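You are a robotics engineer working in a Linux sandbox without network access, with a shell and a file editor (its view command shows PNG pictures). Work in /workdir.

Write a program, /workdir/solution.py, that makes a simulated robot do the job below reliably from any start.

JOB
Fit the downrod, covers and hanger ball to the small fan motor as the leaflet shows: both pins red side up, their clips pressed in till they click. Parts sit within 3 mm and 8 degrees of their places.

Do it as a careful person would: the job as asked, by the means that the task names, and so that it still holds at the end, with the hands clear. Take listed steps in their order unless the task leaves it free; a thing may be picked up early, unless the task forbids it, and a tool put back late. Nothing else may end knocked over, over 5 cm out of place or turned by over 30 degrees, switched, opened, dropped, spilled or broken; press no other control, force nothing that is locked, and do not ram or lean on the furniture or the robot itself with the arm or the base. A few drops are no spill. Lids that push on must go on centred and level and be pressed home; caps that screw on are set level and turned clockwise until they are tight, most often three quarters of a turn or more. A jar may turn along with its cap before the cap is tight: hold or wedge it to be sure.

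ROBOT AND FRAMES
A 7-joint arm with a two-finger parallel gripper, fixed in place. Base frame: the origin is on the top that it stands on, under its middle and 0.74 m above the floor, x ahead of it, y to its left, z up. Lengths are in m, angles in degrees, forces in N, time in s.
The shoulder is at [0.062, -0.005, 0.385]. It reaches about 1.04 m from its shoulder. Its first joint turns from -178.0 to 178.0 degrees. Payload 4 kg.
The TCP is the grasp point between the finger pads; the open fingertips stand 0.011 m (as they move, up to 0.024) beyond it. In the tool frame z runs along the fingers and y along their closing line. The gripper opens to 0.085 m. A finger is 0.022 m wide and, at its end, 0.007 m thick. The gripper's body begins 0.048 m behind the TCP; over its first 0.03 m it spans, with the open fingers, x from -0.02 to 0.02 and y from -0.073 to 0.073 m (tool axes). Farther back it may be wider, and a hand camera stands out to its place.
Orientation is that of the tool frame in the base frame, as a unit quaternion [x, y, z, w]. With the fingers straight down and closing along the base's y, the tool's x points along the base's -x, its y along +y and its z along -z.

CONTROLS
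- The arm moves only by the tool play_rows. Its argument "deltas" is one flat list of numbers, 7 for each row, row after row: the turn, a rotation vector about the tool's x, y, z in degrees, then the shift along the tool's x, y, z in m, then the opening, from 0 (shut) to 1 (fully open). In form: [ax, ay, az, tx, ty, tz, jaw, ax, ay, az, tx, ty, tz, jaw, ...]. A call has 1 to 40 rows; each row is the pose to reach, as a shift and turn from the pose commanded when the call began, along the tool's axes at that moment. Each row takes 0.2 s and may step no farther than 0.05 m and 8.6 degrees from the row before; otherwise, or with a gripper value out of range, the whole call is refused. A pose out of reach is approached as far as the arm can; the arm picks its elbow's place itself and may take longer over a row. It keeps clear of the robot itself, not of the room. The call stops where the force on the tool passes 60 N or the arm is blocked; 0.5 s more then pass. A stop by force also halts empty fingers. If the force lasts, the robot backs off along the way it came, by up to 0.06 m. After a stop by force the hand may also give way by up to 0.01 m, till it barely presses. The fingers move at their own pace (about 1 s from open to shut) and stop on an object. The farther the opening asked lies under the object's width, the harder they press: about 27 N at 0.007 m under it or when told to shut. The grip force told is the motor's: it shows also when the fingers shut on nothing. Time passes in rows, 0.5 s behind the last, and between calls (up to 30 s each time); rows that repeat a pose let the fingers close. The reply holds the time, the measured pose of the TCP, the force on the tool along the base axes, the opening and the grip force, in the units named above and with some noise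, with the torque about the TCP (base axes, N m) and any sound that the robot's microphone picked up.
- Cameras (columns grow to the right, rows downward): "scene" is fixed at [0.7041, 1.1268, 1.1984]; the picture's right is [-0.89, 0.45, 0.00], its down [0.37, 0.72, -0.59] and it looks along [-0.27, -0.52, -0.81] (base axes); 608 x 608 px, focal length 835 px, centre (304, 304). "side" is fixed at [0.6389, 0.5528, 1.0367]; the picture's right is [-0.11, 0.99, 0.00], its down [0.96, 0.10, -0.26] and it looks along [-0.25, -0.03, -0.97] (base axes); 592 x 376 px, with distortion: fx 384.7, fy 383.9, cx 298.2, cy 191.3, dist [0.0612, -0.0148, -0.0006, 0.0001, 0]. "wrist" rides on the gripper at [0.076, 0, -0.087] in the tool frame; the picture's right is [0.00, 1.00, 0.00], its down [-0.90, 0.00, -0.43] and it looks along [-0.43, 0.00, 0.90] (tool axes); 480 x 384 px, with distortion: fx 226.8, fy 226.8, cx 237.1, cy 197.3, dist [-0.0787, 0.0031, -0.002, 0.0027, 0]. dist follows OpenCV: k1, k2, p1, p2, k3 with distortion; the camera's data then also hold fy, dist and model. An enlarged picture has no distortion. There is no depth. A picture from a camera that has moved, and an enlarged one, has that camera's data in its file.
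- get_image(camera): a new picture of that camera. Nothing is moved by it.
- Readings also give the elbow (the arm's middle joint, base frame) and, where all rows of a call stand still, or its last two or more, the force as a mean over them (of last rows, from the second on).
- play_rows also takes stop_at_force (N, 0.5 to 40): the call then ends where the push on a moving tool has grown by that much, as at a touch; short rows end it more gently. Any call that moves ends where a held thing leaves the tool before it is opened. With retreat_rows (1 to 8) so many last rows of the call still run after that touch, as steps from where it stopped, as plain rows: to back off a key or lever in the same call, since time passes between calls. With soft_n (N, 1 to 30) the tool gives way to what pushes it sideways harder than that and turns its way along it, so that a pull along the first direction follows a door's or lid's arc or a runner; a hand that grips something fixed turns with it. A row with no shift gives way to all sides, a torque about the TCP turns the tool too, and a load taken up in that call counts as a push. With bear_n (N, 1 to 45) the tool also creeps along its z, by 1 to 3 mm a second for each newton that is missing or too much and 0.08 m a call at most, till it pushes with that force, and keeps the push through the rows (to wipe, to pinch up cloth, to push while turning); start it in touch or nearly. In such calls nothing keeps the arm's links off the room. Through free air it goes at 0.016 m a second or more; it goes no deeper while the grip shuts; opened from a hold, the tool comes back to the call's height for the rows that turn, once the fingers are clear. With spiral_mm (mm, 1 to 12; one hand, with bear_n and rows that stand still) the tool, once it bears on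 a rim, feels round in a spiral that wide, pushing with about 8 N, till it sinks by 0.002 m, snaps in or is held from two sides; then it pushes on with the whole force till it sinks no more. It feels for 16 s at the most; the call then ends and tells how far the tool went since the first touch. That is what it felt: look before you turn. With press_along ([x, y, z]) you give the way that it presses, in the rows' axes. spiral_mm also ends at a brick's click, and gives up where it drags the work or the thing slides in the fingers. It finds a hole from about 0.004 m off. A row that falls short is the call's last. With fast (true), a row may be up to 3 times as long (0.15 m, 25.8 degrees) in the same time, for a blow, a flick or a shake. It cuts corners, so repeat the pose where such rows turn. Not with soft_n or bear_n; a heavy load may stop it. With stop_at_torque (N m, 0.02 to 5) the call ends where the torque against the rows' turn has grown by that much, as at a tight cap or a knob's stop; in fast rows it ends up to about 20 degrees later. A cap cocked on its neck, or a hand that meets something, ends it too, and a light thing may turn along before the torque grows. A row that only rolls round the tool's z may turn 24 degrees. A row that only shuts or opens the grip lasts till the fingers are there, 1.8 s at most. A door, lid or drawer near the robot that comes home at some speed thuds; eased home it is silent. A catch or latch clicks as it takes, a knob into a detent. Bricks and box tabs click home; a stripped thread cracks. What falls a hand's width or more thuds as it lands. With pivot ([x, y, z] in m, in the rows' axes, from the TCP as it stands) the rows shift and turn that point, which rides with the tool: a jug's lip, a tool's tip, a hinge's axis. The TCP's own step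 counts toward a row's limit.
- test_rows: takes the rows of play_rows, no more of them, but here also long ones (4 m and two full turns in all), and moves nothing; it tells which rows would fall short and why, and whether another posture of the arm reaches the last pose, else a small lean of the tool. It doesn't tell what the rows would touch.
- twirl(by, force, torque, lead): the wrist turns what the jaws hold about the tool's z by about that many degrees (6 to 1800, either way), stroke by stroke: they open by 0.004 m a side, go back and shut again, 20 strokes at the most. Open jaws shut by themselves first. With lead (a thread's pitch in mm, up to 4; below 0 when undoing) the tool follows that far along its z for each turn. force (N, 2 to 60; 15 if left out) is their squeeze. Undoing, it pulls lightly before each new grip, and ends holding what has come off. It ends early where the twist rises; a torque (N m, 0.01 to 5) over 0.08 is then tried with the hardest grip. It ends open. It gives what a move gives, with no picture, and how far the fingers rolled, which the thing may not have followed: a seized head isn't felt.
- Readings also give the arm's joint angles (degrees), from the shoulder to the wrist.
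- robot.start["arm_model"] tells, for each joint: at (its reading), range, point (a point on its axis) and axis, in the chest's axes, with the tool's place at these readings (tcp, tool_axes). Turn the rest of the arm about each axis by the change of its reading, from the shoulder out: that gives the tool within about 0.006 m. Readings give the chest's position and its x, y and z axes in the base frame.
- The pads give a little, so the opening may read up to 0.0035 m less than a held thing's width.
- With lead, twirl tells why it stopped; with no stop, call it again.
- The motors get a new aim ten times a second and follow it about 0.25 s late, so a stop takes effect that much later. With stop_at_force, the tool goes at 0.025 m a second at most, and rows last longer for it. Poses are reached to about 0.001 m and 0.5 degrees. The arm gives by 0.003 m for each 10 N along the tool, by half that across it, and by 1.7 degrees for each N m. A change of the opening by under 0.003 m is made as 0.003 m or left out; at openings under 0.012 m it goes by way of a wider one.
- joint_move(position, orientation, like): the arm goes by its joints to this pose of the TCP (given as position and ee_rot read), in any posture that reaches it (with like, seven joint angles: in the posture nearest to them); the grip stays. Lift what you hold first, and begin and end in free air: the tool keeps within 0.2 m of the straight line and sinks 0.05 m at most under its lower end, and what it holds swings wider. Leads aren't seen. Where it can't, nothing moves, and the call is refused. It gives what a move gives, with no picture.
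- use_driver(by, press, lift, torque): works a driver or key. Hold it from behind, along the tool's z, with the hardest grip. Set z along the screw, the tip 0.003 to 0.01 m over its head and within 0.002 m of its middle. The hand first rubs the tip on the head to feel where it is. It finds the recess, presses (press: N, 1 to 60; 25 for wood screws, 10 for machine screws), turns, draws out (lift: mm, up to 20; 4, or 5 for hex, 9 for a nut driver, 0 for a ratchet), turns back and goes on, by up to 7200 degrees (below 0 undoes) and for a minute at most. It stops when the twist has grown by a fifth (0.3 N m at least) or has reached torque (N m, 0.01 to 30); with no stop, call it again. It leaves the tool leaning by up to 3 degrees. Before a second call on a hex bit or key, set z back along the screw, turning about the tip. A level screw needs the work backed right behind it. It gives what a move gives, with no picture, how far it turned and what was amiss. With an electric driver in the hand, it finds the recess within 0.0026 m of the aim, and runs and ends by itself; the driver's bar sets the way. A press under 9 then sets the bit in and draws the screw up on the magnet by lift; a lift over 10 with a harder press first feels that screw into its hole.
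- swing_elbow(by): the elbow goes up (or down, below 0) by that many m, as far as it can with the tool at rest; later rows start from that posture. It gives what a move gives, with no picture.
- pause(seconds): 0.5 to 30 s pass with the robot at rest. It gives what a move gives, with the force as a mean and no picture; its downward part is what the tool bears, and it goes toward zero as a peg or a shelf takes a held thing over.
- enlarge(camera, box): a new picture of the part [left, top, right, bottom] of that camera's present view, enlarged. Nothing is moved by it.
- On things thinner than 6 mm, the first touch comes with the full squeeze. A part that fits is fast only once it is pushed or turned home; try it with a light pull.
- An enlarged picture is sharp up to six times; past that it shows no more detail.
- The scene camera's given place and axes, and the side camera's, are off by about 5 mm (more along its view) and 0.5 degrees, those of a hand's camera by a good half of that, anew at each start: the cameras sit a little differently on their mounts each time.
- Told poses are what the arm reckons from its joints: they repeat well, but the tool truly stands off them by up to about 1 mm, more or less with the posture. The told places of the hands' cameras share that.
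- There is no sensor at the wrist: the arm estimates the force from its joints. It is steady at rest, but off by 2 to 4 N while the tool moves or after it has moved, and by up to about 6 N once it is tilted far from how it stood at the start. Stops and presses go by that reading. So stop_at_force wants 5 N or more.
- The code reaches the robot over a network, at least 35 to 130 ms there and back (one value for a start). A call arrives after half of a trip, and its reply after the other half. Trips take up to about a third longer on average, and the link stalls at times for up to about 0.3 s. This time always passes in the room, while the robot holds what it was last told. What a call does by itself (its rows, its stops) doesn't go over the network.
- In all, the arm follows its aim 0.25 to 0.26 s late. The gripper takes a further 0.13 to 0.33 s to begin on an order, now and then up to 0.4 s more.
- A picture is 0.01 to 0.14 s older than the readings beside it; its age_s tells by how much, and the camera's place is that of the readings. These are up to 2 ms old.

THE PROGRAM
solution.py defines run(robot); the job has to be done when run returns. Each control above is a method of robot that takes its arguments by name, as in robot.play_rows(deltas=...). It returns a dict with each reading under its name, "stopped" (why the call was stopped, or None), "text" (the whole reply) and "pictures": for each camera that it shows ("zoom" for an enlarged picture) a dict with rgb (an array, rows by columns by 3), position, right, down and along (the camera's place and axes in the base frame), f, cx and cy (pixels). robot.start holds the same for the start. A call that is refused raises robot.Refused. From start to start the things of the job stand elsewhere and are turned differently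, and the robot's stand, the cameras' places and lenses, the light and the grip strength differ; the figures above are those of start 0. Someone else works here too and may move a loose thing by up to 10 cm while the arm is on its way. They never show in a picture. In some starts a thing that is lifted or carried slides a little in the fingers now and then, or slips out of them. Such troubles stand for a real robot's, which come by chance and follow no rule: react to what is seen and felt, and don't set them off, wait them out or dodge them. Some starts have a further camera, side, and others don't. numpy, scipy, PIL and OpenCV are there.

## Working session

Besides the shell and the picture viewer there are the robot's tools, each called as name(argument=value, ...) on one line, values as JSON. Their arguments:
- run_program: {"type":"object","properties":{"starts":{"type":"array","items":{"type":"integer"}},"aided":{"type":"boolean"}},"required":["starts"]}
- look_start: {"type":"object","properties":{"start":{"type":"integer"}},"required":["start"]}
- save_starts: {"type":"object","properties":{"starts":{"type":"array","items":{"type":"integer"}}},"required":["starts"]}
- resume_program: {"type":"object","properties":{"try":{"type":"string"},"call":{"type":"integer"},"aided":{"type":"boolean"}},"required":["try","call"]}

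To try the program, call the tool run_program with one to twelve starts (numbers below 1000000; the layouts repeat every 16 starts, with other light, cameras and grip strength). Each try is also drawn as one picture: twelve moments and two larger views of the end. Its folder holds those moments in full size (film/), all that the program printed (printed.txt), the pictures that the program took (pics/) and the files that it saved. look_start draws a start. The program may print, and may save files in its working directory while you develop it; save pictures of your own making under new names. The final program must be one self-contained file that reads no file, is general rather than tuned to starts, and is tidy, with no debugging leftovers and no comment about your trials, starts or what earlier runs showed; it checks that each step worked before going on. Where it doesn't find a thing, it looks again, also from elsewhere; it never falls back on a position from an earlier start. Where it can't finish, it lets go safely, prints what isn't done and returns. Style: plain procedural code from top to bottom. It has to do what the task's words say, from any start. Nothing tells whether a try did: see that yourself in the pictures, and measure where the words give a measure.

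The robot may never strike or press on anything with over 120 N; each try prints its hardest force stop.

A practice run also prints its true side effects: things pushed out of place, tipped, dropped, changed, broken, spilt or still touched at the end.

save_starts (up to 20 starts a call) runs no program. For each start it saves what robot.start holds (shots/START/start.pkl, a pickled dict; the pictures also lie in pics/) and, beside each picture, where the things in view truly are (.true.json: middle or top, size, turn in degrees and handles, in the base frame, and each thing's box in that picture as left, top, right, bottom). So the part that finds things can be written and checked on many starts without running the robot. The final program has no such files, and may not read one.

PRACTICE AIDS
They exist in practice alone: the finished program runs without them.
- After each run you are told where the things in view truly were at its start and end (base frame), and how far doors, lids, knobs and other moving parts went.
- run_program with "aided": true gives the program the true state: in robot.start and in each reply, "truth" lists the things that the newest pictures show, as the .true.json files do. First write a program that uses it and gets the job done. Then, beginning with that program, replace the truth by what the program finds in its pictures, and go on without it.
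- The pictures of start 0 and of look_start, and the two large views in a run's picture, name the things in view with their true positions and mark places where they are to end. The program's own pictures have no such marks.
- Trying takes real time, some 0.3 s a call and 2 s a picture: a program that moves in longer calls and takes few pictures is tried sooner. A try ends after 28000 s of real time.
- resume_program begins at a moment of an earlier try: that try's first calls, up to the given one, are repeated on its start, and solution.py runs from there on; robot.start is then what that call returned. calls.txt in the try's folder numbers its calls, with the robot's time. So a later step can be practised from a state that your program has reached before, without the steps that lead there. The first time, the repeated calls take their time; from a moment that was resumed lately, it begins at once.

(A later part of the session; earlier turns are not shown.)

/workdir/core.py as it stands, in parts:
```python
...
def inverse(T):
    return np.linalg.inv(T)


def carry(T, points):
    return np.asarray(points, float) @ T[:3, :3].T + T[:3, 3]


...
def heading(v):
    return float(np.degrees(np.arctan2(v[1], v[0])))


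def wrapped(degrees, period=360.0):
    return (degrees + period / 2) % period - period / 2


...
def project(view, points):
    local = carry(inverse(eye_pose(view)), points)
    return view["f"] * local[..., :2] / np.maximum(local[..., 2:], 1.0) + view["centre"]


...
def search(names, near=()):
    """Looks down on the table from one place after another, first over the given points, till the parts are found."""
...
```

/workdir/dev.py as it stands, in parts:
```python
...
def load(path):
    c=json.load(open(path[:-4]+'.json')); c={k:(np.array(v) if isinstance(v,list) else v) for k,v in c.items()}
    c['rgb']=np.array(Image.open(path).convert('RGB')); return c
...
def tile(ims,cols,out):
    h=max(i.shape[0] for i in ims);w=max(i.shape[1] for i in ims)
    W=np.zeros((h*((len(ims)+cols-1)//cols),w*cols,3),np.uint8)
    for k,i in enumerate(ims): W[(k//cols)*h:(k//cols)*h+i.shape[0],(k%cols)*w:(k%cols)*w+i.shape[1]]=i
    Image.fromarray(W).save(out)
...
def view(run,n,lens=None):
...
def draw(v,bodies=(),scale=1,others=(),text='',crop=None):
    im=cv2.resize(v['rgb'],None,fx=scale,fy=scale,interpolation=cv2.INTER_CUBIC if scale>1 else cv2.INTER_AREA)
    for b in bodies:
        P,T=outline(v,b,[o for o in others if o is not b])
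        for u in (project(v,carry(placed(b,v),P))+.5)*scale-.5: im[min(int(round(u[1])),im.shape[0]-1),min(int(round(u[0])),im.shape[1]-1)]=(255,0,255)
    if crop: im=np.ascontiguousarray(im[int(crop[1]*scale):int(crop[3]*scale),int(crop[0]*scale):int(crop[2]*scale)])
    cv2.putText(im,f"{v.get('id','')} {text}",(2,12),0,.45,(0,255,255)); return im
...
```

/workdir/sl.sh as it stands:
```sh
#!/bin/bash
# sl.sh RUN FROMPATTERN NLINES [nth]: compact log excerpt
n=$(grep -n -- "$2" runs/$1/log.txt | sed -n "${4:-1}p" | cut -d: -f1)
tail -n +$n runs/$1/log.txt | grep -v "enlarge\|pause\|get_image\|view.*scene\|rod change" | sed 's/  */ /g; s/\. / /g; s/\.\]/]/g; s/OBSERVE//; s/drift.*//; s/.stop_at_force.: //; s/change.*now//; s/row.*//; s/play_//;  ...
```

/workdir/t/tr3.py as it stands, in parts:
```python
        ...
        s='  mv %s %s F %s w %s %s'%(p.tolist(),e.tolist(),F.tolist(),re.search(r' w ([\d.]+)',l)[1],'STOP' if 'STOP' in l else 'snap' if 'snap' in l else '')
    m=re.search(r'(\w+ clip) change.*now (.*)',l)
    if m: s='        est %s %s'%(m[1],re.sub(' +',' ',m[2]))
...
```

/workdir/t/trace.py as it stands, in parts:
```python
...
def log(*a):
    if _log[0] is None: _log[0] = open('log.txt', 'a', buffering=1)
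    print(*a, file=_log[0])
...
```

```bash
cd /workdir; grep -n "TROUBLE\|RECOGNISE\|PLAN" runs/027_start204/log.txt | tail -22 | cut -c1-150; grep -n "MOTOR\|motor" src/b_shapes2.py src/b_shapes.py | head; grep -n "TROUBLE\|PLAN\|DONE" runs/029_start213/log.txt | cut -c1-170 | head -30
```

```text
1801:RECOGNISE upper pin True True [ -79.  -111.    16.5] [-45.2  -6.6 -90. ] cpu 4
1802:PLAN upper pin cpu 0 None
1803:PLAN upper pin cpu 14 ('[ 5.5 26.2 11.1] [ -90.  -65. -180.]', 'w 11 cost 34', 'place [ -64.  -140.1   15.1] [-0.5 -4.3 91.1]')
1854:RECOGNISE upper pin True True [ -64.5 -140.4   14.7] [-0.7 -4.2 90.9] cpu 4
1855:PLAN upper pin cpu 0 None
1856:PLAN upper pin cpu 2 ('[ 5.5 21.2 19.8] [-90. -45. 180.]', 'w 11 cost 24', 'place [ -84.2 -155.3   16.5] [-105.2   -6.6    0. ]')
1888:TROUBLE the upper pin slipped out of the fingers
1904:RECOGNISE upper pin False True [ -11.4 -178.    20. ] [ 61.1  90.  -25.8] cpu 6
1910:RECOGNISE upper pin False True [ -32.6 -178.8   20. ] [  61.1   90.  -121.8] cpu 5
1916:RECOGNISE upper pin False True [-307.7 -196.5   16.5] [-177.2   -6.6   90. ] cpu 5
1922:RECOGNISE upper pin False True [ 135.2 -172.2   16.5] [170.8  -6.6 -90. ] cpu 6
1949:RECOGNISE upper pin False True [ -14.7 -175.    20. ] [  61.1   90.  -121.8] cpu 6
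1962:RECOGNISE upper pin False True [ 235.6 -194.9   20. ] [ 61.1  90.  130.2] cpu 6
1968:RECOGNISE upper pin False True [ 156.1 -194.9   20. ] [ 61.1  90.  -61.8] cpu 6
1974:RECOGNISE upper pin False True [ 268.9 -194.1   20. ] [ 61.1  90.  178.2] cpu 5
1987:RECOGNISE upper pin False True [-317.3 -195.2   16.5] [ -9.2  -6.6 -90. ] cpu 4
1993:RECOGNISE upper pin False True [-111.6 -185.8   16.5] [170.8  -6.6 -90. ] cpu 4
2013:RECOGNISE upper pin False True [-275.6  135.4   16.5] [ 2.8 -6.6 90. ] cpu 4
2018:RECOGNISE upper pin False True [-195.8  134.3   16.5] [   2.8   -6.6 -180. ] cpu 1
2024:RECOGNISE upper pin False True [-313.8  136.    16.5] [ 2.8 -6.6 90. ] cpu 6
2030:RECOGNISE upper pin False True [-272.6  136.3   16.5] [170.8  -6.6 -90. ] cpu 3
2031:TROUBLE not found: upper pin
src/b_shapes2.py:1:def motor_shape():
src/b_shapes2.py:77:SHAPES = dict(motor=motor_shape(), board=board_shape(), holders=holders_shape(), rod=rod_shape(), cover=cover_shape(),
96:PLAN rod cpu 5 ('[  0.    0.  148.5] [  0.   0. 180.]', 'w 21 cost 0', 'direct short 0 roll 0')
181:DONE rod [-0.2  0.6  0.2] [ 0.9 -0.3 90.8] [-0.  0.  0.]
183:PLAN lower pin cpu 2 None
184:PLAN lower pin cpu 0 None
185:PLAN lower pin cpu 10 ('[11.5  0.  21.7] [  0.   0. 180.]', 'w 12 cost -12', 'place [  81.4 -155.8   16.5] [-84.8  -6.6  -0. ]')
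242:PLAN lower pin cpu 2 ('[20.9  0.  20.1] [  0.  25. 180.]', 'w 12 cost 6', 'direct short 0 roll 0')
429:DONE lower pin [-0.6  1.2  0.8] [ 15.7   0.4 105.8] [0.4 0.4 0.1]
431:PLAN lower clip cpu 10 ('[-0.  22.8 50.1] [ 90.  25. 180.]', 'w 1 cost 19', 'direct short 0 roll 0')
638:DONE lower clip [0.1 0.3 1.5] [-20.9  -0.4  97. ] [ 0.7  0.6 -1.4]
640:PLAN ball cpu 5 ('[-0.  -0.  53.8] [180.   0. 180.]', 'w 32 cost 0', 'direct short 0 roll 0')
740:DONE ball [-0.1  0.2  0.2] [ -0.1   0.4 194.7] [1.8 0.2 0.1]
742:PLAN upper pin cpu 0 None
743:PLAN upper pin cpu 91 ('[-34.9 -21.7   0. ] [-55.   0. -90.]', 'w 6 cost 58', 'place [  80. -140.   20.] [-142.9   90.   -38.1]')
767:TROUBLE the fingers did not close on the upper pin
784:PLAN upper pin cpu 0 None
785:PLAN upper pin cpu 17 ('[-14.5 -24.   -6.4] [-19.4   5.1 -75.9]', 'w 6 cost 148', 'place [  94.3 -146.8   16.6] [-25.5   8.4 -90.9]')
808:TROUBLE the fingers did not close on the upper pin
825:PLAN upper pin cpu 0 None
826:PLAN upper pin cpu 15 ('[ 11.5 -26.2   0. ] [  0.   0. -90.]', 'w 14 cost 6', 'place [  90.8 -151.8   15. ] [-47.5  -3.4 -89.6]')
838:PLAN upper pin cpu 0 None
839:PLAN upper pin cpu 15 ('[  5.5 -24.8  16.3] [ 90. -45. 180.]', 'w 11 cost 28', 'place [  65.4 -133.6   15.1] [156.2  -2.8 -90.6]')
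879:TROUBLE the upper pin slipped out of the fingers
896:PLAN upper pin cpu 0 None
897:PLAN upper pin cpu 50 ('[-34.9  -0.  -20.7] [-0. 55. -0.]', 'w 6 cost 58', 'place [  80. -140.   20.] [-142.9   90.   -38.1]')
956:PLAN upper pin cpu 0 None
957:PLAN upper pin cpu 2 ('[-34.9   0.   20.7] [  0. -55. 180.]', 'w 6 cost 58', 'place [  93.  -130.8   16.5] [35.2 -6.6 -0. ]')
1021:PLAN upper pin cpu 6 ('[15.6  0.  20.3] [  0.  10. 180.]', 'w 12 cost -10', 'direct short 0 roll 0')
1207:DONE upper pin [0.1 1.  1.4] [ 15.7   0.4 226.1] [ 0.4 -0.5  0.1]
1209:PLAN upper clip cpu 7 ('[ 0.   5.  58.5] [-90.   0. 180.]', 'w 1 cost 5', 'direct short 0 roll 0')
1395:TROUBLE the upper clip did not click
```

```bash
cd /workdir; cat src/b_shapes2.py | head -90; sed -n 85,136p src/b_shapes.py
```

```text
def motor_shape():
    return turned_shape(
        [(0, 9), (90, 9), (105, 30), (105, 52), (98, 66), (80, 76), (50, 81), (28, 82), (28, 84), (16, 84),
         (16, 123), (13.7, 123), (11.2, 120), (11.2, 91), (0, 91)], rims=(8, 10, 11, 12), flanks=(9,), pitch=1.2,
        marks=[both_sides(rectangle(16.5, 26.5, -1.5, 1.5, 84.2, 0.5)), cross_hole(16, 3.35, LOWER_HOLE)])


def board_shape():
    lines = np.vstack([rectangle(-360, 360, -190, 130, z, 7) for z in (0, BOARD_TOP)])
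    return block_shape([(-360, 360, -190, 130, -20, BOARD_TOP)], lines, pitch=50)


def holders_shape():
    """The rod's holder, the ball's peg, the clips' blocks and the two pin rests, in the kit frame."""
    x, y = ROD_HOLDER
    blocks = [(x - a, x + a, y - b, y + b, BOARD_TOP, 33) for a, b in ((19, 7), (17, 12), (12, 17), (7, 19))]
    blocks += [(x - 12, x + 12, y - 12, y + 12, BOARD_TOP, 24) for x, y in CLIP_BLOCKS]
    blocks.append((267, 283, 47, 63, BOARD_TOP, 30))
    for y in (-42, -124):
        blocks += [(159, 171, y - 9, y + 9, BOARD_TOP, 25), (191, 199, y - 4, y + 4, BOARD_TOP, 17)]
    return block_shape(blocks, pitch=20)


def rod_shape():
    line = [stroke([(10.75, y, 24), (10.75, y, 128)], 2.5) for y in (-0.8, 0.8)]
    return turned_shape([(8.4, 0), (10.65, 0), (10.65, ROD_LENGTH - 0.4), (10.4, ROD_LENGTH), (8.4, ROD_LENGTH)],
                        rims=(1, 3, 4), flanks=(1,),
                        marks=[both_sides(np.vstack(line)), cross_hole(10.65, 3.35, 16), cross_hole(10.65, 3.35, 136)])


def cover_shape():
    return turned_shape([(41, 0), (43.2, 0), (41.2, 8), (40.2, 18), (39.2, 35), (37.2, 52), (32.7, 62), (18, 62), (18, 79.5),
                         (13.55, 88), (11.6, 88), (11.6, 62), (14, 58), (30, 58), (35, 35)],
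                        rims=(1, 6, 9, 10), flanks=(1, 2, 3, 4, 5, 7, 8))


def ring_shape():
    return turned_shape([(20.5, 0), (29, 0), (29, 10), (20.5, 10), (18.7, 8), (18.7, 2)],
                        rims=(0, 1, 2, 3, 4, 5), flanks=(1,), pitch=1.0)


def canopy_shape():
    return turned_shape([(19, 0), (27.05, 0), (27.05, 13), (39.5, 20), (51, 30), (56.4, 41), (60.15, 52), (58.7, 52), (53, 41),
                         (47, 31.5), (37, 22.5), (26, 15), (24, 3), (19, 2)], rims=(1, 6, 13), flanks=(1, 2, 3, 4, 5))


def ball_shape():
    return turned_shape([(11.2, 0), (16.7, 0), (21, 8), (23.1, 18.8), (16, 18.8), (16, 50.2), (15, 51.2), (6.9, 51.2),
                         (6.9, 48), (11.2, 48)], rims=(3, 6, 7), flanks=(1, 2, 4), pitch=1.2,
                        marks=[both_sides(rectangle(8.1, 14.3, -1.6, 1.6, 51.4, 0.5)), cross_hole(16, 3.3, BALL_HOLE)])


def pin_shape():
    """Origin where the shank leaves the head; the shank runs along -x and the red face looks along z."""
    shank = turned_shape([(0, -PIN_LENGTH), (1.3, -PIN_LENGTH), (3, -39.4), (3, 0), (0, 0)], rims=(1,), flanks=(1, 2), pitch=0.8)
    axis, a = turn(Y, 90), np.linspace(0, 2 * np.pi, 25)
    hole = stroke(np.c_[1.62 * np.cos(a) - PIN_HOLE, 1.62 * np.sin(a), np.sqrt(9 - (1.62 * np.sin(a)) ** 2)], 9)
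    head = block_shape([(0, 11, -6, 6, -7, 7)], pitch=6)
    corners = np.array([(x, y, z) for x in (0.27, 10.7) for y in (-5.75, 5.75) for z in (-6.75, 6.75)])
    edges = [stroke([corners[i], corners[i + k]], 0.8)[1:-1] for k in (1, 2, 4) for i in range(8) if not i & k]
    lines = [moved(axis, shank["lines"][::3]), hole, moved(turn(X, 180), hole), *edges,
             rectangle(0.78, 10.2, -5.25, 5.25, 7.1, 0.6)]
    return dict(lines=np.vstack(lines), flanks=shank["flanks"], axis=axis, bound=(np.array([-16.0, 0, 0]), 29.0),
                solid=lambda points: head["solid"](points) | shank["solid"](points @ axis[:3, :3]),
                distance=lambda points: np.minimum(head["distance"](points), shank["distance"](points @ axis[:3, :3])),
                skin=np.vstack([head["skin"], carry(axis, shank["skin"][::3])]))


def clip_shape():
    """Origin at the tip of the straight leg; the loop stands along z and bulges along y."""
    course = [(0, 0), (0, 24.3), (-1.2, 27.5), (-3, 30.2), (-3.4, 33.8), (-2.8, 37.5), (0, 39.8), (3.6, 40.6), (6.9, 39.5),
              (9.4, 37), (9.8, 34), (8.8, 29.3), (6.9, 24), (1.8, 14.4), (2.2, 12.8), (4.5, 10), (4.2, 6.5), (7.2, 0)]
    wire = stroke([(0, y, z) for y, z in course], 0.6)
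    return dict(block_shape([(-0.7, 0.7, -4, 10.5, 0, 41.3)], wire), wire=True, solid=lambda points: points[..., 0] > np.inf)


SHAPES = dict(motor=motor_shape(), board=board_shape(), holders=holders_shape(), rod=rod_shape(), cover=cover_shape(),
              ring=ring_shape(), canopy=canopy_shape(), ball=ball_shape(), pin=pin_shape(), clip=clip_shape())
STAND = block_shape([(-85, 140, -140, 240, 0, 115), (-90, -5, 135, 220, 100, 1200)], pitch=500)   # the robot's plate and pole

# Colours, points that have them, and the way that these must face to be seen, if any.
PAINT = dict(
    rod=[("white", circle(5, z, 4)[:, :3], None) for z in (50, 120)], cover=[("white", circle(26, 45, 10)[:, :3], None)],
    ring=[("brass", circle(24, 6, 10)[:, :3], None)], canopy=[("white", circle(44, 26, 10)[:, :3], None)],
    ball=[("black", circle(14, 25, 10)[:, :3], None), ("red", np.array([(x, 0, 51.4) for x in (-12, -10, 10, 12)]), Z)], clip=[],
    pin=[("grey", np.outer(range(-32, -2, 6), X), None), ("other", carry(shift(-20, 0, 0) @ turn(Y, 90), circle(11, 0, 10)[:, :3]), None)] + [
        ("grey" if roll else "red", carry(turn(X, roll), circle(2, 6.5, 4)[:, :3] + 5.5 * X), turn(X, roll)[:3, 2])
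        for roll in (0, 90, 180, 270)])
    """Points and tangents of a shape's edges and of its silhouette as seen from the eye."""
    rows = [shape["lines"]]
    if "flanks" in shape:
        e = carry(inverse(shape["axis"]), eye)
        r, z, _, dr, dz, _ = shape["flanks"].T
        cosine = (r + dr / dz * (e[2] - z)) / max(np.hypot(e[0], e[1]), 1e-6)
        r, z, dr, dz, cosine = (v[np.abs(cosine) < 0.97] for v in (r, z, dr, dz, cosine))
        for side in (-1, 1):
            a = np.arctan2(e[1], e[0]) + side * np.arccos(cosine)
            points = np.c_[r * np.cos(a), r * np.sin(a), z]
            normals = np.c_[dz * np.cos(a), dz * np.sin(a), -dr]
            rows.append(moved(shape["axis"], np.c_[points, unit(np.cross(normals, e - points))]))
    rows = np.vstack(rows)
    return rows[:, :3], rows[:, 3:]


def fingertip(width):
    """How far the fingertips stand beyond the TCP at this opening."""
    return float(np.sqrt(57.15 ** 2 - (width / 2 - 5.7) ** 2) - 32.4)


def hand_shape(width):
    width = round(2 * width) / 2
    if ("hand", width) not in rig:
        half, tip = width / 2, fingertip(width)
        blocks = [(-20, 20, -42, 42, -85, -48), (-39, 39, -39, 39, -190, -82), (-60, -37, -15, 15, -120, -79),
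                  (62, 98, -14, 14, -116, -80), (39, 62, -8, 8, -128, -100), (39, 77, -46, 46, -180, -135)]
        for s in (-1, 1):
            blocks += [(-11, 11, s * half, s * (half + 6.6), tip - 37.5, tip),
                       (-7, 7, s * (half + 6), s * (half + 13.3), tip - 44, tip - 5.5),
                       (-13, 13, s * (half + 2), s * (half + 31), tip - 56, tip - 43)]
            for k in (0.2, 0.5, 0.8):
                inner, outer, z = np.array([half + 4, half + 33, tip - 54]) * (1 - k) + k * np.array([7, 57 + 0.4 * half, -66])
                blocks += [(-19.5, 19.5, s * inner, s * (inner + 20), z - 9, z + 5), (-11, 11, s * inner, s * outer, z - 9, z + 5)]
        shape = block_shape(blocks, pitch=9.0)
        tips = [stroke([(-x, half + y, tip - z), (x, half + y, tip - z)], 2) for x, y, z in ((11, 6.6, 0), (7, 13.3, 5.5))]
        rig["hand", width] = dict(shape, skin=np.vstack([shape["skin"], both_sides(np.vstack(tips))[:, :3]]))
    return rig["hand", width]


def fingers_shape(width):
    """The edges of the fingers that the wrist camera sees."""
    half, tip, lines = width / 2 + 0.1, fingertip(width), []
    for s in (-1, 1):
        inner, outer = s * (half + 1.6), s * (half + 6.65)
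        lines += [stroke([(x, y, tip - 36.5), (x, y, tip - 4)]) for x, y in ((11, inner), (11, outer), (-11, s * half))]
        lines += [stroke([(x, inner, z), (x, outer, z)], 0.3)[2:-2] for x, z in ((11, tip - 37.45), (10.1, tip - 0.9))]
        lines.append(stroke([(6.8, s * (half + 13.7), tip - 30), (6.8, s * (half + 13.7), tip - 12)]))
        lines.append(stroke([(6.8, s * (half + 8), tip - 5.65), (6.8, s * (half + 10.5), tip - 5.65)], 0.3))
    return dict(hand_shape(width), lines=np.vstack(lines))
```

```bash
cd /workdir; cat > t/tpin.py <<'E'
# truth of loose things (kit frame of the log) in saved views: t.tpin RUN WORD ids...
import sys,pickle
from dev import *
run,word=sys.argv[1:3]
for n in sys.argv[3:]:
    d=pickle.load(open(f'runs/{run}/view{int(n):03d}.pkl','rb')); K=d['things']['board'][0]
    print(n,d['camera'],[(np.round(carry(inverse(K),1000*np.array(t['centre'])),1).tolist(),round(wrapped(t['yaw']-heading(K[:3,0])),1),t.get('tilt')) for t in d['truth'] or [] if word in t['name']])
E
grep -o "view [0-9]* scene" runs/027_start204/log.txt | tail -14 | head -3; python3 -m t.tpin 027_start204 pin $(grep -o "view [0-9]* wrist" runs/027_start204/log.txt | tail -22 | head -6| cut -d' ' -f2); ./sl.sh 029_start213 "PLAN upper pin" 44 2
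```

```text
view 351 scene
view 353 scene
view 355 scene
349 wrist [([2.3, 0.2, 106.9], -0.2, 0), ([-35.8, -204.0, -735.1], -179.2, 6)]
350 wrist [([2.3, 0.2, 106.9], -0.2, 0), ([-35.8, -204.0, -735.1], -179.2, 6)]
352 wrist [([2.3, 0.2, 106.9], -0.2, 0), ([-35.8, -204.0, -735.1], -179.2, 6)]
354 wrist [([2.3, 0.2, 106.9], -0.2, 0), ([-35.8, -204.0, -735.1], -179.2, 6)]
356 wrist [([2.3, 0.2, 106.9], -0.2, 0), ([-35.8, -204.0, -735.1], -179.2, 6)]
358 wrist [([2.3, 0.2, 106.9], -0.2, 0), ([-35.8, -204.0, -735.1], -179.2, 6)]
PLAN upper pin cpu 91 ('[-34.9 -21.7 0] [-55 0 -90]', 'w 6 cost 58', 'place [80 -140 20] [-142.9 90 -38.1]')
>> pick upper pin
 #357  t 528.1 [1.9 0.2 298.4] [1.9 0.1 179.9] F [0.9 0.2 -2.7] w 20.1 
 #358  t 530.3 [1.6 -0.1 339.9] [1.9 0.1 179.9] F [1.3 0 -1.9] w 20.1 
 #359 joint t 534.0 [155.5 -186.2 340.3] [-33.9 -43.8 179.5] F [1.6 -0.6 -2.8] w 20.1 [2 32 -5 92 0 12 4]
 #360  t 536.9 [155.7 -186 80.7] [-33.9 -43.9 179.3] F [1.7 1.6 -1.4] w 20.1 
 v154 ok ['upper pin'] [] 0.89 [[0.88, 1.0], [0.89, 1.0]]  upper pin  [179.5 -202.9 7.6] [-33.8 10.8 -89.6] 
 #364  {8} t 541.1 [155.5 -186.8 51.1] [-34.4 -44.2 -179.3] F [2.3 -0.1 -1.1] w 20.1 
 v156 ok ['upper pin'] [] 0.88 [[0.87, 1.0], [0.89, 1.0]]  upper pin  [179.3 -202.8 7.6] [-33.8 10.9 -89] 
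 #368  {8} t 545.3 [155 -186.5 36.4] [-34.9 -44.7 -178.5] F [2.6 0.5 -0.9] w 20.1 
 #369  t 546.6 [155.4 -187 38.4] [-35.5 -44.9 -178.5] F [3.5 -0.9 0.8] w 0.0 STOP 
 #370  t 548.0 [155.4 -187 38.3] [-35.5 -44.9 -178.5] F [3.7 -0.6 -2] w 20.1 
TROUBLE the fingers did not close on the upper pin
>> recover upper pin
 #371  t 550.3 [155.6 -187 88.1] [-35.5 -44.9 -178.5] F [3.5 -0.3 -3.4] w 20.1 
>> search
 #372 joint t 556.8 [123.7 -162.7 353.9] [-37.5 -10.1 179.8] F [1 0.7 -0.7] w 20.1 [7 44 -1 52 1 74 0]
 v158 v159LIKELIEST upper pin of 112 q 0.82 colour 0.86 [180 -205.8 8] [-25.5 8.4 -90.9] cpu 5
RECOGNISE upper pin True True [170 -194.3 20] [-142.9 90 -26.1] cpu 6
PLAN upper pin cpu 0 None
PLAN upper pin cpu 17 ('[-14.5 -24 -6.4] [-19.4 5.1 -75.9]', 'w 6 cost 148', 'place [94.3 -146.8 16.6] [-25.5 8.4 -90.9]')
>> pick upper pin
 #380  t 601.2 [123.6 -162.7 354] [-37.5 -10.2 179.8] F [0.8 0.7 -0.8] w 16.0 
 #381 joint t 603.5 [162.6 -216.4 129.4] [-30.4 -11.2 -165.9] F [0.4 -1.6 -0.9] w 16.0 [-2 68 -1 44 -18 62 25]
 #382  t 604.8 [162.8 -216.9 78.2] [-30.4 -11.2 -165.9] F [2.1 -0.1 -1.7] w 16.0 
 v161 ok ['upper pin'] [] 0.82 [[0.77, 1.0], [0.85, 0.96]]  upper pin  [179.4 -205.1 7.4] [-25.4 8.2 -90.8] 
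 #386  {8} t 609.2 [166.1 -208.2 47.2] [-30.4 -11.2 -165.4] F [2.1 0 -1.5] w 16.0 
 v163 ok ['upper pin'] [] 0.83 [[0.8, 1.0], [0.85, 0.96]]  upper pin  [179 -205 7.2] [-25.4 8.3 -91.3] 
 #390  {8} t 613.5 [167.5 -205.7 32.7] [-30.4 -11.2 -165.9] F [2.3 0.6 0.1] w 16.0 
 #391  t 614.9 [167.5 -205.7 32.6] [-30.4 -11.2 -165.9] F [2.7 0.4 -0.7] w 0.0 
 #392  t 616.2 [167.5 -205.7 32.6] [-30.4 -11.2 -165.9] F [2.7 0.4 -0.8] w 16.0 
TROUBLE the fingers did not close on the upper pin
>> recover upper pin
 #393  t 618.5 [160.4 -208.4 82.3] [-30.4 -11.2 -165.9] F [1.1 1.1 -1.5] w 16.0 
```

```bash
cd /workdir; n=$(grep -n ">> right_pin" runs/029_start212/log.txt | head -1 | cut -d: -f1); sed -n "$((n-12)),$((n+8))p" runs/029_start212/log.txt | grep -v "enlarge\|view" | cut -c1-200 | sed 's/  */ /g'; grep -h ">> right_pin lower" -A3 runs/02[79]_*/log.txt | grep PLAN | sed 's/cpu [0-9]*//; s/  */ /g' | sort | uniq -c | sort -rn | head; grep -c ">> right_pin lower" runs/029_*/log.txt
```

```text
OBSERVE ok ['motor'] [] 0.89 [[0.87, 0.74], [0.91, 0.74]] drift [-0.7 -0.6 -0.4] [-0.1 0. 0.1]
 motor change [-0.1 -0.1 -0. ] [-0.5 0. 0. ] now [-1.2 0.2 -0. ] [-0.1 0. 0. ] 
LIKELIEST lower clip of 21 q 0.72 colour 1.00 [-19.5 0.9 97.1] [30.6 -2. 4.2] cpu 2
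LIKELIEST lower clip of 161 q 0.72 colour 1.00 [-19.5 0.9 97.1] [30.6 -2. 4.2] cpu 4
OBSERVE ok ['lower clip', 'lower pin', 'rod'] ['motor'] 0.69 [[0.71, 0.93], [0.63, 0.12]] drift [-0.8 -0.4 -0.6] [-0.1 0.1 0.2]
 lower clip change [0.1 0.2 0.5] [-2.5 -0.8 -0.2] now [-19.6 1.1 97.6] [28. -2.6 4.1] misfit [ 0.7 1.1 28.6]
 lower pin change [ 0.1 0.2 -0.1] [ 0.8 0.4 -6.9] now [ 16.5 0.1 106.5] [-0. 0.3 -2.1] misfit [1.6 0.5 2.1]
 rod change [ 0.2 -0.4 0.1] [0.8 0. 0.1] now [-1.1 -0. 90.8] [-0.3 0.2 0.2] misfit [-0.2 0.2 0.3]
>> right_pin lower clip
PLAN lower pin cpu 3 ('[20.9 0. 16.8] [ 0. 25. 180.]', 'w 12 cost -6', 'direct short 0 roll 0')
>> pick lower pin
 #358 play_ t 565.6 [-53.6 -24.1 191.3] [-144.7 24.9 179.9] F [0.4 0.9 2.4] w 23.6 
 #359 play_ t 570.1 [-53.9 -23.4 340.4] [-144.7 24.7 -180. ] F [ 0. 1.7 -1.4] w 23.6 
 #360 joint t 575.3 [ 176.1 -328.8 524.5] [ 59.7 51.6 123.4] F [-0.6 2.8 -0.6] w 23.6 [18 35 6 73 78 24 57]
 #361 joint t 580.4 [ 37.5 2.5 340.1] [ -0.8 25.2 177.6] F [-0.4 1.6 0. ] w 23.6 [ 29 52 1 43 8 109 17]
 #362 play_ t 582.6 [ 37.6 2.1 168.5] [ -0.8 25.2 177.6] F [-0.8 1.5 0.1] w 23.6 
 #363 pause {'seconds': 0.6} t 583.8 [ 37.5 2.2 168.3] [ -0.8 25.2 177.6] F [-0.7 1.4 0. ] w 23.6 
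      9 PLAN lower pin ('[20.9 0. 16.8] [ 0. 25. 180.]', 'w 12 cost -6', 'direct short 0 roll 0')
      4 PLAN lower pin ('[23.7 0. 15.6] [ 0. 35. 180.]', 'w 12 cost 3', 'direct short 0 roll 0')
      3 PLAN lower pin ('[20.9 0. 20.1] [ 0. 25. 180.]', 'w 12 cost 6', 'direct short 0 roll 0')
      1 PLAN lower pin ('[24.4 -4.5 16.8] [ 6.9 24.1 -163.5]', 'w 13 cost 76', 'direct short 0 roll 0')
      1 PLAN lower pin ('[23.7 -0. 19.3] [180. -35. 180.]', 'w 12 cost 15', 'direct short 0 roll 0')
      1 PLAN lower pin ('[20.9 0. 18.5] [ 0. 25. 180.]', 'w 12 cost 0', 'direct short 0 roll 0')
runs/029_start212/log.txt:3
runs/029_start213/log.txt:0
runs/029_start214/log.txt:0
runs/029_start215/log.txt:1
runs/029_start216/log.txt:0
runs/029_start217/log.txt:0
runs/029_start218/log.txt:1
runs/029_start219/log.txt:1
runs/029_start220/log.txt:1
runs/029_start221/log.txt:1
runs/029_start222/log.txt:0
runs/029_start223/log.txt:0
```

```bash
cd /workdir; grep -n "^>> \(right_pin\|square\|press_from\|click\|inspect\)\|TROUBLE\|PLAN\|DONE\|TRUE\|lower clip change" runs/029_start212/log.txt | cut -c1-170 | sed 's/  */ /g; s/change.*now//' | sed -n '/click_home/,$p' | head -50
```

```text
458:>> click_home lower clip
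467: lower clip  [-20.7 -0.7 101.2] [ 0.2 -0. -0.2] misfit [4.3 0.4 0.3]
489:TRUE cross pin [ -0.9 -0.4 107.1] yaw -0.0 tilt 1
490:TRUE spring clip [-21.4 3.1 118.1] yaw 1.0 tilt 5
492:>> inspect_clip lower clip
526: lower clip  [-21.3 -3.3 97. ] [ -8.6 3. -13.9] misfit [ 0.5 2.5 16.9]
529:>> press_from_above lower clip
563:TRUE cross pin [ -0.9 -0.4 107.1] yaw -0.0 tilt 1
564:TRUE spring clip [-21.4 3.1 117.1] yaw 2.0 tilt 1
566:>> inspect_clip lower clip
600: lower clip  [-20.4 -0.5 97.3] [15.8 0.1 1.5] misfit [ 0.5 0.6 15.8]
603:>> square_up lower clip
632:TRUE cross pin [ -0.2 -1.1 107.1] yaw -0.0 tilt 0
633:TRUE spring clip [-20.7 2.4 117.1] yaw 1.0 tilt 0
635:>> inspect_clip lower clip
653: lower clip  [-19.4 0.4 96.6] [-5.4 -0.9 -0.4] misfit [-0.2 0.7 5.9]
656:>> square_up lower clip
686:TRUE cross pin [ -0.2 -1.1 107.1] yaw -0.0 tilt 3
687:TRUE spring clip [-20.7 2.4 117.1] yaw 2.0 tilt 3
689:>> inspect_clip lower clip
724: lower clip  [-19.6 1.1 97.6] [28. -2.6 4.1] misfit [ 0.7 1.1 28.6]
727:>> right_pin lower clip
728:PLAN lower pin cpu 3 ('[20.9 0. 16.8] [ 0. 25. 180.]', 'w 12 cost -6', 'direct short 0 roll 0')
784:TRUE cross pin [ -1.6 -1.1 107.1] yaw -0.0 tilt 0
785:TRUE spring clip [-22.1 2.4 117.1] yaw 2.0 tilt 0
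796:>> inspect_clip lower clip
814: lower clip  [-18.5 2.4 96.5] [-5.9 -3.2 5.7] misfit [-0.1 4.4 9.1]
817:>> right_pin lower clip
818:PLAN lower pin cpu 4 ('[20.9 0. 16.8] [ 0. 25. 180.]', 'w 12 cost -6', 'direct short 0 roll 0')
882:TRUE cross pin [ -1.6 -1.1 107.1] yaw -0.0 tilt 0
883:TRUE spring clip [-22.1 2.4 117.1] yaw 2.0 tilt 0
893:>> inspect_clip lower clip
911: lower clip  [-18.7 3.2 96.7] [-2.4 -3.8 7.1] misfit [-1.1 5.3 8.4]
914:>> right_pin lower clip
915:PLAN lower pin cpu 4 ('[20.9 0. 16.8] [ 0. 25. 180.]', 'w 12 cost -6', 'direct short 0 roll 0')
938:PLAN lower pin cpu 1 None
939:TROUBLE there is no way to take the lower pin
```

```bash
cd /workdir; cat > t/insp.py <<'E'
# inspections of clips against the truth
import sys,glob,re,pickle
from dev import *
for run in sys.argv[1:]:
    L=open(f'runs/{run}/log.txt').read().split('\n')
    for i,l in enumerate(L):
        if l.startswith('>> inspect_clip'):
            name=l[16:].strip(); j=next((k for k in range(i+1,len(L)) if L[k].startswith(('>>','DONE','TROUBLE','END'))),len(L))
            seg=L[i:j]; est=[x for x in seg if x.strip().startswith(name+' change')]; ob=[x for x in seg if x.startswith('OBSERVE') and name in x]
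            vs=[int(re.search(r'view (\d+)',x)[1]) for x in seg if re.search(r'view \d+ wrist',x)]
            if not est: print(run[9:],name,'none'); continue
            d=pickle.load(open(f'runs/{run}/view{vs[-1]:03d}.pkl','rb')); K=d['things']['board'][0]; tr=d['truth'] or []
            o=[(round(wrapped(t['yaw']-heading(K[:3,0]))),t.get('tilt'),round(carry(inverse(K),1000*np.array(t['centre']))[1],1)) for t in tr if 'clip' in t['name'] and (t['centre'][2]>.17)==('upper' in name) and t['centre'][2]>.09]
            e=np.array(re.findall(r'\[([^\]]*)\]',est[-1])[3].split(),float); T=inverse(K)@d['tool']
            print(run[9:],name[:5],'v',vs[-1],'az %4.0f'%heading(T[:3,0]),'looks',len(vs)//2,'true(yaw,tilt,y)',o,'est yaw %.0f roll %.0f'%(e[0],e[2]),re.search(r'\] (\d\.\d+ \[\[.*\]\])',ob[-1])[1])
E
python3 -m t.insp 029_start2{12,13,15,16,18,19,20,21,23} | awk '{k=$1 $2; c[k]++; if (c[k]<=5) print}'
```

```text
212 lower v 114 az -145 looks 2 true(yaw,tilt,y) [(1, 5, np.float64(3.1))] est yaw -9 roll -14 0.83 [[0.83, 0.76], [0.0, 0.0]]
212 lower v 126 az -144 looks 2 true(yaw,tilt,y) [(2, 1, np.float64(3.1))] est yaw 16 roll 2 0.85 [[0.84, 0.9], [0.89, 0.09]]
212 lower v 134 az -179 looks 1 true(yaw,tilt,y) [(1, 0, np.float64(2.4))] est yaw -5 roll -0 0.91 [[0.9, 0.9], [0.94, 0.08]]
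212 lower v 146 az -145 looks 2 true(yaw,tilt,y) [(2, 3, np.float64(2.4))] est yaw 28 roll 4 0.69 [[0.71, 0.93], [0.63, 0.12]]
212 lower v 162 az  180 looks 1 true(yaw,tilt,y) [(2, 0, np.float64(2.4))] est yaw -6 roll 6 0.73 [[0.66, 1.0], [0.97, 0.09]]
213 lower v 124 az -179 looks 1 true(yaw,tilt,y) [(1, 5, np.float64(3.6))] est yaw -11 roll -8 0.80 [[0.66, 0.92], [0.94, 0.23]]
213 lower v 132 az -178 looks 1 true(yaw,tilt,y) [(1, 1, np.float64(2.9))] est yaw 1 roll -1 0.88 [[0.8, 0.9], [0.97, 0.25]]
213 upper v 266 az -178 looks 1 true(yaw,tilt,y) [(3, 3, np.float64(2.2))] est yaw 3 roll -3 0.98 [[0.99, 0.9], [0.97, 0.48]]
213 upper v 274 az -178 looks 1 true(yaw,tilt,y) [(24, 6, np.float64(2.9))] est yaw 24 roll -5 0.97 [[0.96, 0.9], [0.97, 0.49]]
213 upper v 282 az -178 looks 1 true(yaw,tilt,y) [(1, 6, np.float64(2.9))] est yaw 1 roll -6 0.98 [[0.98, 0.9], [0.97, 0.47]]
213 upper v 290 az -178 looks 1 true(yaw,tilt,y) [(26, 7, np.float64(2.9))] est yaw 26 roll -6 0.97 [[0.97, 0.9], [0.98, 0.46]]
213 upper v 306 az -178 looks 1 true(yaw,tilt,y) [(27, 6, np.float64(2.9))] est yaw 26 roll -5 0.97 [[0.96, 0.9], [0.98, 0.5]]
215 lower v 130 az -180 looks 1 true(yaw,tilt,y) [(2, 6, np.float64(3.0))] est yaw 3 roll -7 0.84 [[0.73, 0.91], [0.93, 0.5]]
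215 lower v 138 az -179 looks 1 true(yaw,tilt,y) [(3, 4, np.float64(3.0))] est yaw 4 roll -4 0.87 [[0.79, 0.9], [0.94, 0.44]]
215 lower v 154 az  179 looks 1 true(yaw,tilt,y) [(2, 0, np.float64(2.0))] est yaw 2 roll 0 0.87 [[0.81, 0.9], [0.93, 0.49]]
215 upper v 255 az -179 looks 1 true(yaw,tilt,y) [(2, 4, np.float64(3.0))] est yaw 2 roll -5 0.99 [[0.98, 0.9], [0.99, 0.58]]
215 upper v 263 az -179 looks 1 true(yaw,tilt,y) [(26, 7, np.float64(3.0))] est yaw 26 roll -7 0.97 [[0.97, 0.9], [0.97, 0.6]]
215 upper v 271 az -179 looks 1 true(yaw,tilt,y) [(0, 9, np.float64(4.0))] est yaw -0 roll -10 0.96 [[0.97, 0.9], [0.96, 0.62]]
215 upper v 279 az -179 looks 1 true(yaw,tilt,y) [(9, 24, np.float64(6.0))] est yaw 9 roll -24 0.98 [[0.97, 0.92], [0.98, 0.59]]
215 upper v 297 az -179 looks 1 true(yaw,tilt,y) [(27, 6, np.float64(2.0))] est yaw 27 roll -5 0.96 [[0.96, 0.89], [0.96, 0.66]]
216 lower v 125 az -179 looks 1 true(yaw,tilt,y) [(-3, 5, np.float64(4.6))] est yaw -8 roll -6 0.91 [[0.87, 0.92], [0.95, 0.26]]
216 lower v 133 az -178 looks 1 true(yaw,tilt,y) [(-3, 1, np.float64(3.9))] est yaw -8 roll -2 0.91 [[0.84, 0.92], [0.98, 0.27]]
216 lower v 141 az -179 looks 1 true(yaw,tilt,y) [(-4, 0, np.float64(3.9))] est yaw -10 roll -1 0.90 [[0.84, 0.9], [0.96, 0.27]]
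216 lower v 149 az -180 looks 1 true(yaw,tilt,y) [(-4, 0, np.float64(3.9))] est yaw -11 roll -1 0.92 [[0.88, 0.9], [0.97, 0.27]]
216 lower v 157 az -179 looks 1 true(yaw,tilt,y) [(-4, 0, np.float64(3.9))] est yaw -10 roll -1 0.89 [[0.8, 0.91], [0.98, 0.27]]
216 upper v 266 az -179 looks 1 true(yaw,tilt,y) [(1, 4, np.float64(3.2))] est yaw 0 roll -5 0.99 [[0.99, 0.91], [0.99, 0.47]]
216 upper v 274 az -179 looks 1 true(yaw,tilt,y) [(-2, 22, np.float64(6.7))] est yaw -2 roll -22 0.98 [[0.96, 0.92], [0.99, 0.45]]
216 upper v 294 az -179 looks 1 true(yaw,tilt,y) [(-23, 6, np.float64(2.5))] est yaw -22 roll -6 0.97 [[0.97, 0.91], [0.97, 0.45]]
216 upper v 302 az -178 looks 1 true(yaw,tilt,y) [(-1, 5, np.float64(3.2))] est yaw -1 roll -5 0.97 [[0.97, 0.91], [0.96, 0.49]]
216 upper v 310 az -179 looks 1 true(yaw,tilt,y) [(-3, 22, np.float64(6.7))] est yaw -3 roll -22 0.98 [[0.98, 0.92], [0.98, 0.45]]
218 lower v 232 az -179 looks 1 true(yaw,tilt,y) [(18, 6, np.float64(4.3))] est yaw 16 roll -5 0.89 [[0.84, 0.89], [1.0, 0.12]]
218 lower v 240 az -179 looks 1 true(yaw,tilt,y) [(12, 6, np.float64(4.3))] est yaw 13 roll -6 0.92 [[0.89, 0.9], [1.0, 0.11]]
218 lower v 248 az -178 looks 1 true(yaw,tilt,y) [(15, 0, np.float64(3.6))] est yaw 14 roll -0 0.94 [[0.9, 0.9], [1.0, 0.18]]
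218 lower v 256 az -180 looks 1 true(yaw,tilt,y) [(15, 1, np.float64(3.6))] est yaw 16 roll 1 0.90 [[0.85, 0.9], [0.94, 0.25]]
218 lower v 264 az -180 looks 1 true(yaw,tilt,y) [(15, 0, np.float64(3.6))] est yaw 13 roll -1 0.95 [[0.92, 0.9], [1.0, 0.18]]
218 upper v 406 az -179 looks 1 true(yaw,tilt,y) [(2, 4, np.float64(5.0))] est yaw 2 roll -4 0.99 [[0.99, 0.92], [0.99, 0.5]]
218 upper v 414 az -179 looks 1 true(yaw,tilt,y) [(11, 13, np.float64(5.7))] est yaw 10 roll -13 0.92 [[0.87, 0.89], [0.97, 0.47]]
218 upper v 422 az -179 looks 1 true(yaw,tilt,y) [(-9, 22, np.float64(7.9))] est yaw -9 roll -22 0.96 [[0.96, 0.87], [0.96, 0.44]]
218 upper v 440 az -179 looks 1 true(yaw,tilt,y) [(28, 6, np.float64(4.3))] est yaw 27 roll -6 0.98 [[0.97, 0.9], [0.99, 0.53]]
218 upper v 448 az -179 looks 1 true(yaw,tilt,y) [(2, 8, np.float64(5.0))] est yaw 2 roll -8 0.97 [[0.98, 0.92], [0.96, 0.49]]
219 lower v 126 az -179 looks 1 true(yaw,tilt,y) [(1, 5, np.float64(4.2))] est yaw 15 roll -5 0.85 [[0.8, 0.89], [0.9, 0.27]]
219 lower v 134 az -178 looks 1 true(yaw,tilt,y) [(3, 13, np.float64(5.2))] est yaw -2 roll -15 0.87 [[0.84, 0.92], [0.95, 0.12]]
219 lower v 142 az -179 looks 1 true(yaw,tilt,y) [(1, 10, np.float64(4.2))] est yaw 4 roll -10 0.95 [[0.92, 0.9], [0.99, 0.21]]
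219 lower v 164 az -180 looks 1 true(yaw,tilt,y) [(0, 0, np.float64(3.2))] est yaw -1 roll -0 0.94 [[0.92, 0.9], [0.97, 0.28]]
219 upper v 255 az -179 looks 1 true(yaw,tilt,y) [(3, 5, np.float64(3.2))] est yaw 3 roll -5 0.97 [[0.99, 0.9], [0.95, 0.51]]
219 upper v 263 az -178 looks 1 true(yaw,tilt,y) [(14, 22, np.float64(6.2))] est yaw 13 roll -22 0.99 [[0.99, 0.92], [0.98, 0.47]]
219 upper v 283 az -178 looks 1 true(yaw,tilt,y) [(-22, 6, np.float64(2.2))] est yaw -21 roll -6 0.96 [[0.99, 0.91], [0.94, 0.45]]
219 upper v 291 az -179 looks 1 true(yaw,tilt,y) [(-2, 5, np.float64(3.2))] est yaw -3 roll -5 0.96 [[0.99, 0.9], [0.93, 0.49]]
219 upper v 299 az -178 looks 1 true(yaw,tilt,y) [(-13, 11, np.float64(4.2))] est yaw -14 roll -12 0.98 [[0.99, 0.92], [0.96, 0.44]]
220 lower v 146 az  180 looks 1 true(yaw,tilt,y) [(0, 12, np.float64(4.9))] est yaw 0 roll -12 0.92 [[0.84, 0.92], [0.98, 0.88]]
220 lower v 154 az -180 looks 1 true(yaw,tilt,y) [(-3, 17, np.float64(5.6))] est yaw -3 roll -19 0.90 [[0.81, 0.92], [0.98, 0.88]]
220 lower v 162 az -179 looks 1 true(yaw,tilt,y) [(-2, 17, np.float64(5.6))] est yaw -3 roll -18 0.89 [[0.81, 0.92], [0.96, 0.87]]
220 lower v 180 az  179 looks 1 true(yaw,tilt,y) [(-3, 0, np.float64(2.7))] est yaw -4 roll -1 0.91 [[0.85, 0.9], [0.96, 0.86]]
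221 lower v 114 az -179 looks 1 true(yaw,tilt,y) [(-1, 5, np.float64(4.4))] est yaw -4 roll -6 0.88 [[0.88, 0.91], [0.0, 0.0]]
221 lower v 126 az -144 looks 2 true(yaw,tilt,y) [(-1, 4, np.float64(4.4))] est yaw -42 roll 4 0.75 [[0.72, 0.82], [0.85, 0.1]]
221 lower v 144 az -179 looks 1 true(yaw,tilt,y) [(-1, 0, np.float64(3.7))] est yaw -7 roll 0 0.85 [[0.85, 0.9], [0.0, 0.0]]
221 lower v 152 az -179 looks 1 true(yaw,tilt,y) [(-1, 0, np.float64(3.7))] est yaw -5 roll -1 0.84 [[0.84, 0.91], [0.0, 0.0]]
221 lower v 160 az -179 looks 1 true(yaw,tilt,y) [(-1, 0, np.float64(3.7))] est yaw -8 roll -1 0.87 [[0.87, 0.91], [0.0, 0.0]]
221 upper v 265 az -179 looks 1 true(yaw,tilt,y) [(2, 5, np.float64(3.7))] est yaw 0 roll -5 0.92 [[0.98, 0.92], [0.85, 0.45]]
221 upper v 273 az -179 looks 1 true(yaw,tilt,y) [(-9, 19, np.float64(7.2))] est yaw -8 roll -19 0.95 [[0.98, 0.93], [0.92, 0.42]]
221 upper v 281 az -179 looks 1 true(yaw,tilt,y) [(-5, 27, np.float64(8.7))] est yaw -4 roll -28 0.96 [[0.99, 0.94], [0.94, 0.4]]
221 upper v 299 az -179 looks 1 true(yaw,tilt,y) [(-25, 6, np.float64(4.4))] est yaw -23 roll -7 0.94 [[0.97, 0.92], [0.92, 0.42]]
221 upper v 307 az -179 looks 1 true(yaw,tilt,y) [(-8, 8, np.float64(5.1))] est yaw -8 roll -8 0.91 [[0.99, 0.92], [0.82, 0.45]]
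223 lower v 190 az -179 looks 1 true(yaw,tilt,y) [(1, 7, np.float64(3.3))] est yaw -1 roll -8 0.87 [[0.79, 0.92], [0.95, 0.27]]
223 lower v 198 az -178 looks 1 true(yaw,tilt,y) [(-2, 0, np.float64(2.3))] est yaw -2 roll -0 0.91 [[0.85, 0.9], [0.97, 0.29]]
223 upper v 297 az -178 looks 1 true(yaw,tilt,y) [(4, 4, np.float64(2.4))] est yaw 3 roll -5 0.99 [[0.98, 0.9], [0.99, 0.47]]
223 upper v 305 az -178 looks 1 true(yaw,tilt,y) [(11, 6, np.float64(2.4))] est yaw 11 roll -5 0.98 [[0.98, 0.9], [0.99, 0.48]]
223 upper v 313 az -178 looks 1 true(yaw,tilt,y) [(21, 6, np.float64(2.4))] est yaw 21 roll -6 0.99 [[0.98, 0.9], [0.99, 0.48]]
223 upper v 321 az -178 looks 1 true(yaw,tilt,y) [(8, 6, np.float64(2.4))] est yaw 7 roll -6 0.99 [[0.99, 0.9], [0.99, 0.45]]
223 upper v 329 az -178 looks 1 true(yaw,tilt,y) [(-1, 20, np.float64(5.4))] est yaw -1 roll -21 0.98 [[0.98, 0.92], [0.99, 0.44]]
```

```bash
cd /workdir; rm -f v/a.png; cat > t/v212.py <<'E'
from dev import *
ims=[]
for run,n in (('212',112),('212',114),('212',126),('212',146),('212',162),('213',124),('219',126),('221',126)):
    v=view('029_start'+run,n); K=v['things']['motor'][0]
    c=project(v,carry(K,[-20.5,3,118])); ims.append(cv2.resize(draw(v,[],crop=(c[0]-110,max(c[1]-130,0),c[0]+110,max(c[1]-130,0)+260),scale=2),(400,472)))
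tile(ims,4,'v/a.png'); print('ok')
E
python3 -m t.v212
```

```text
ok
```

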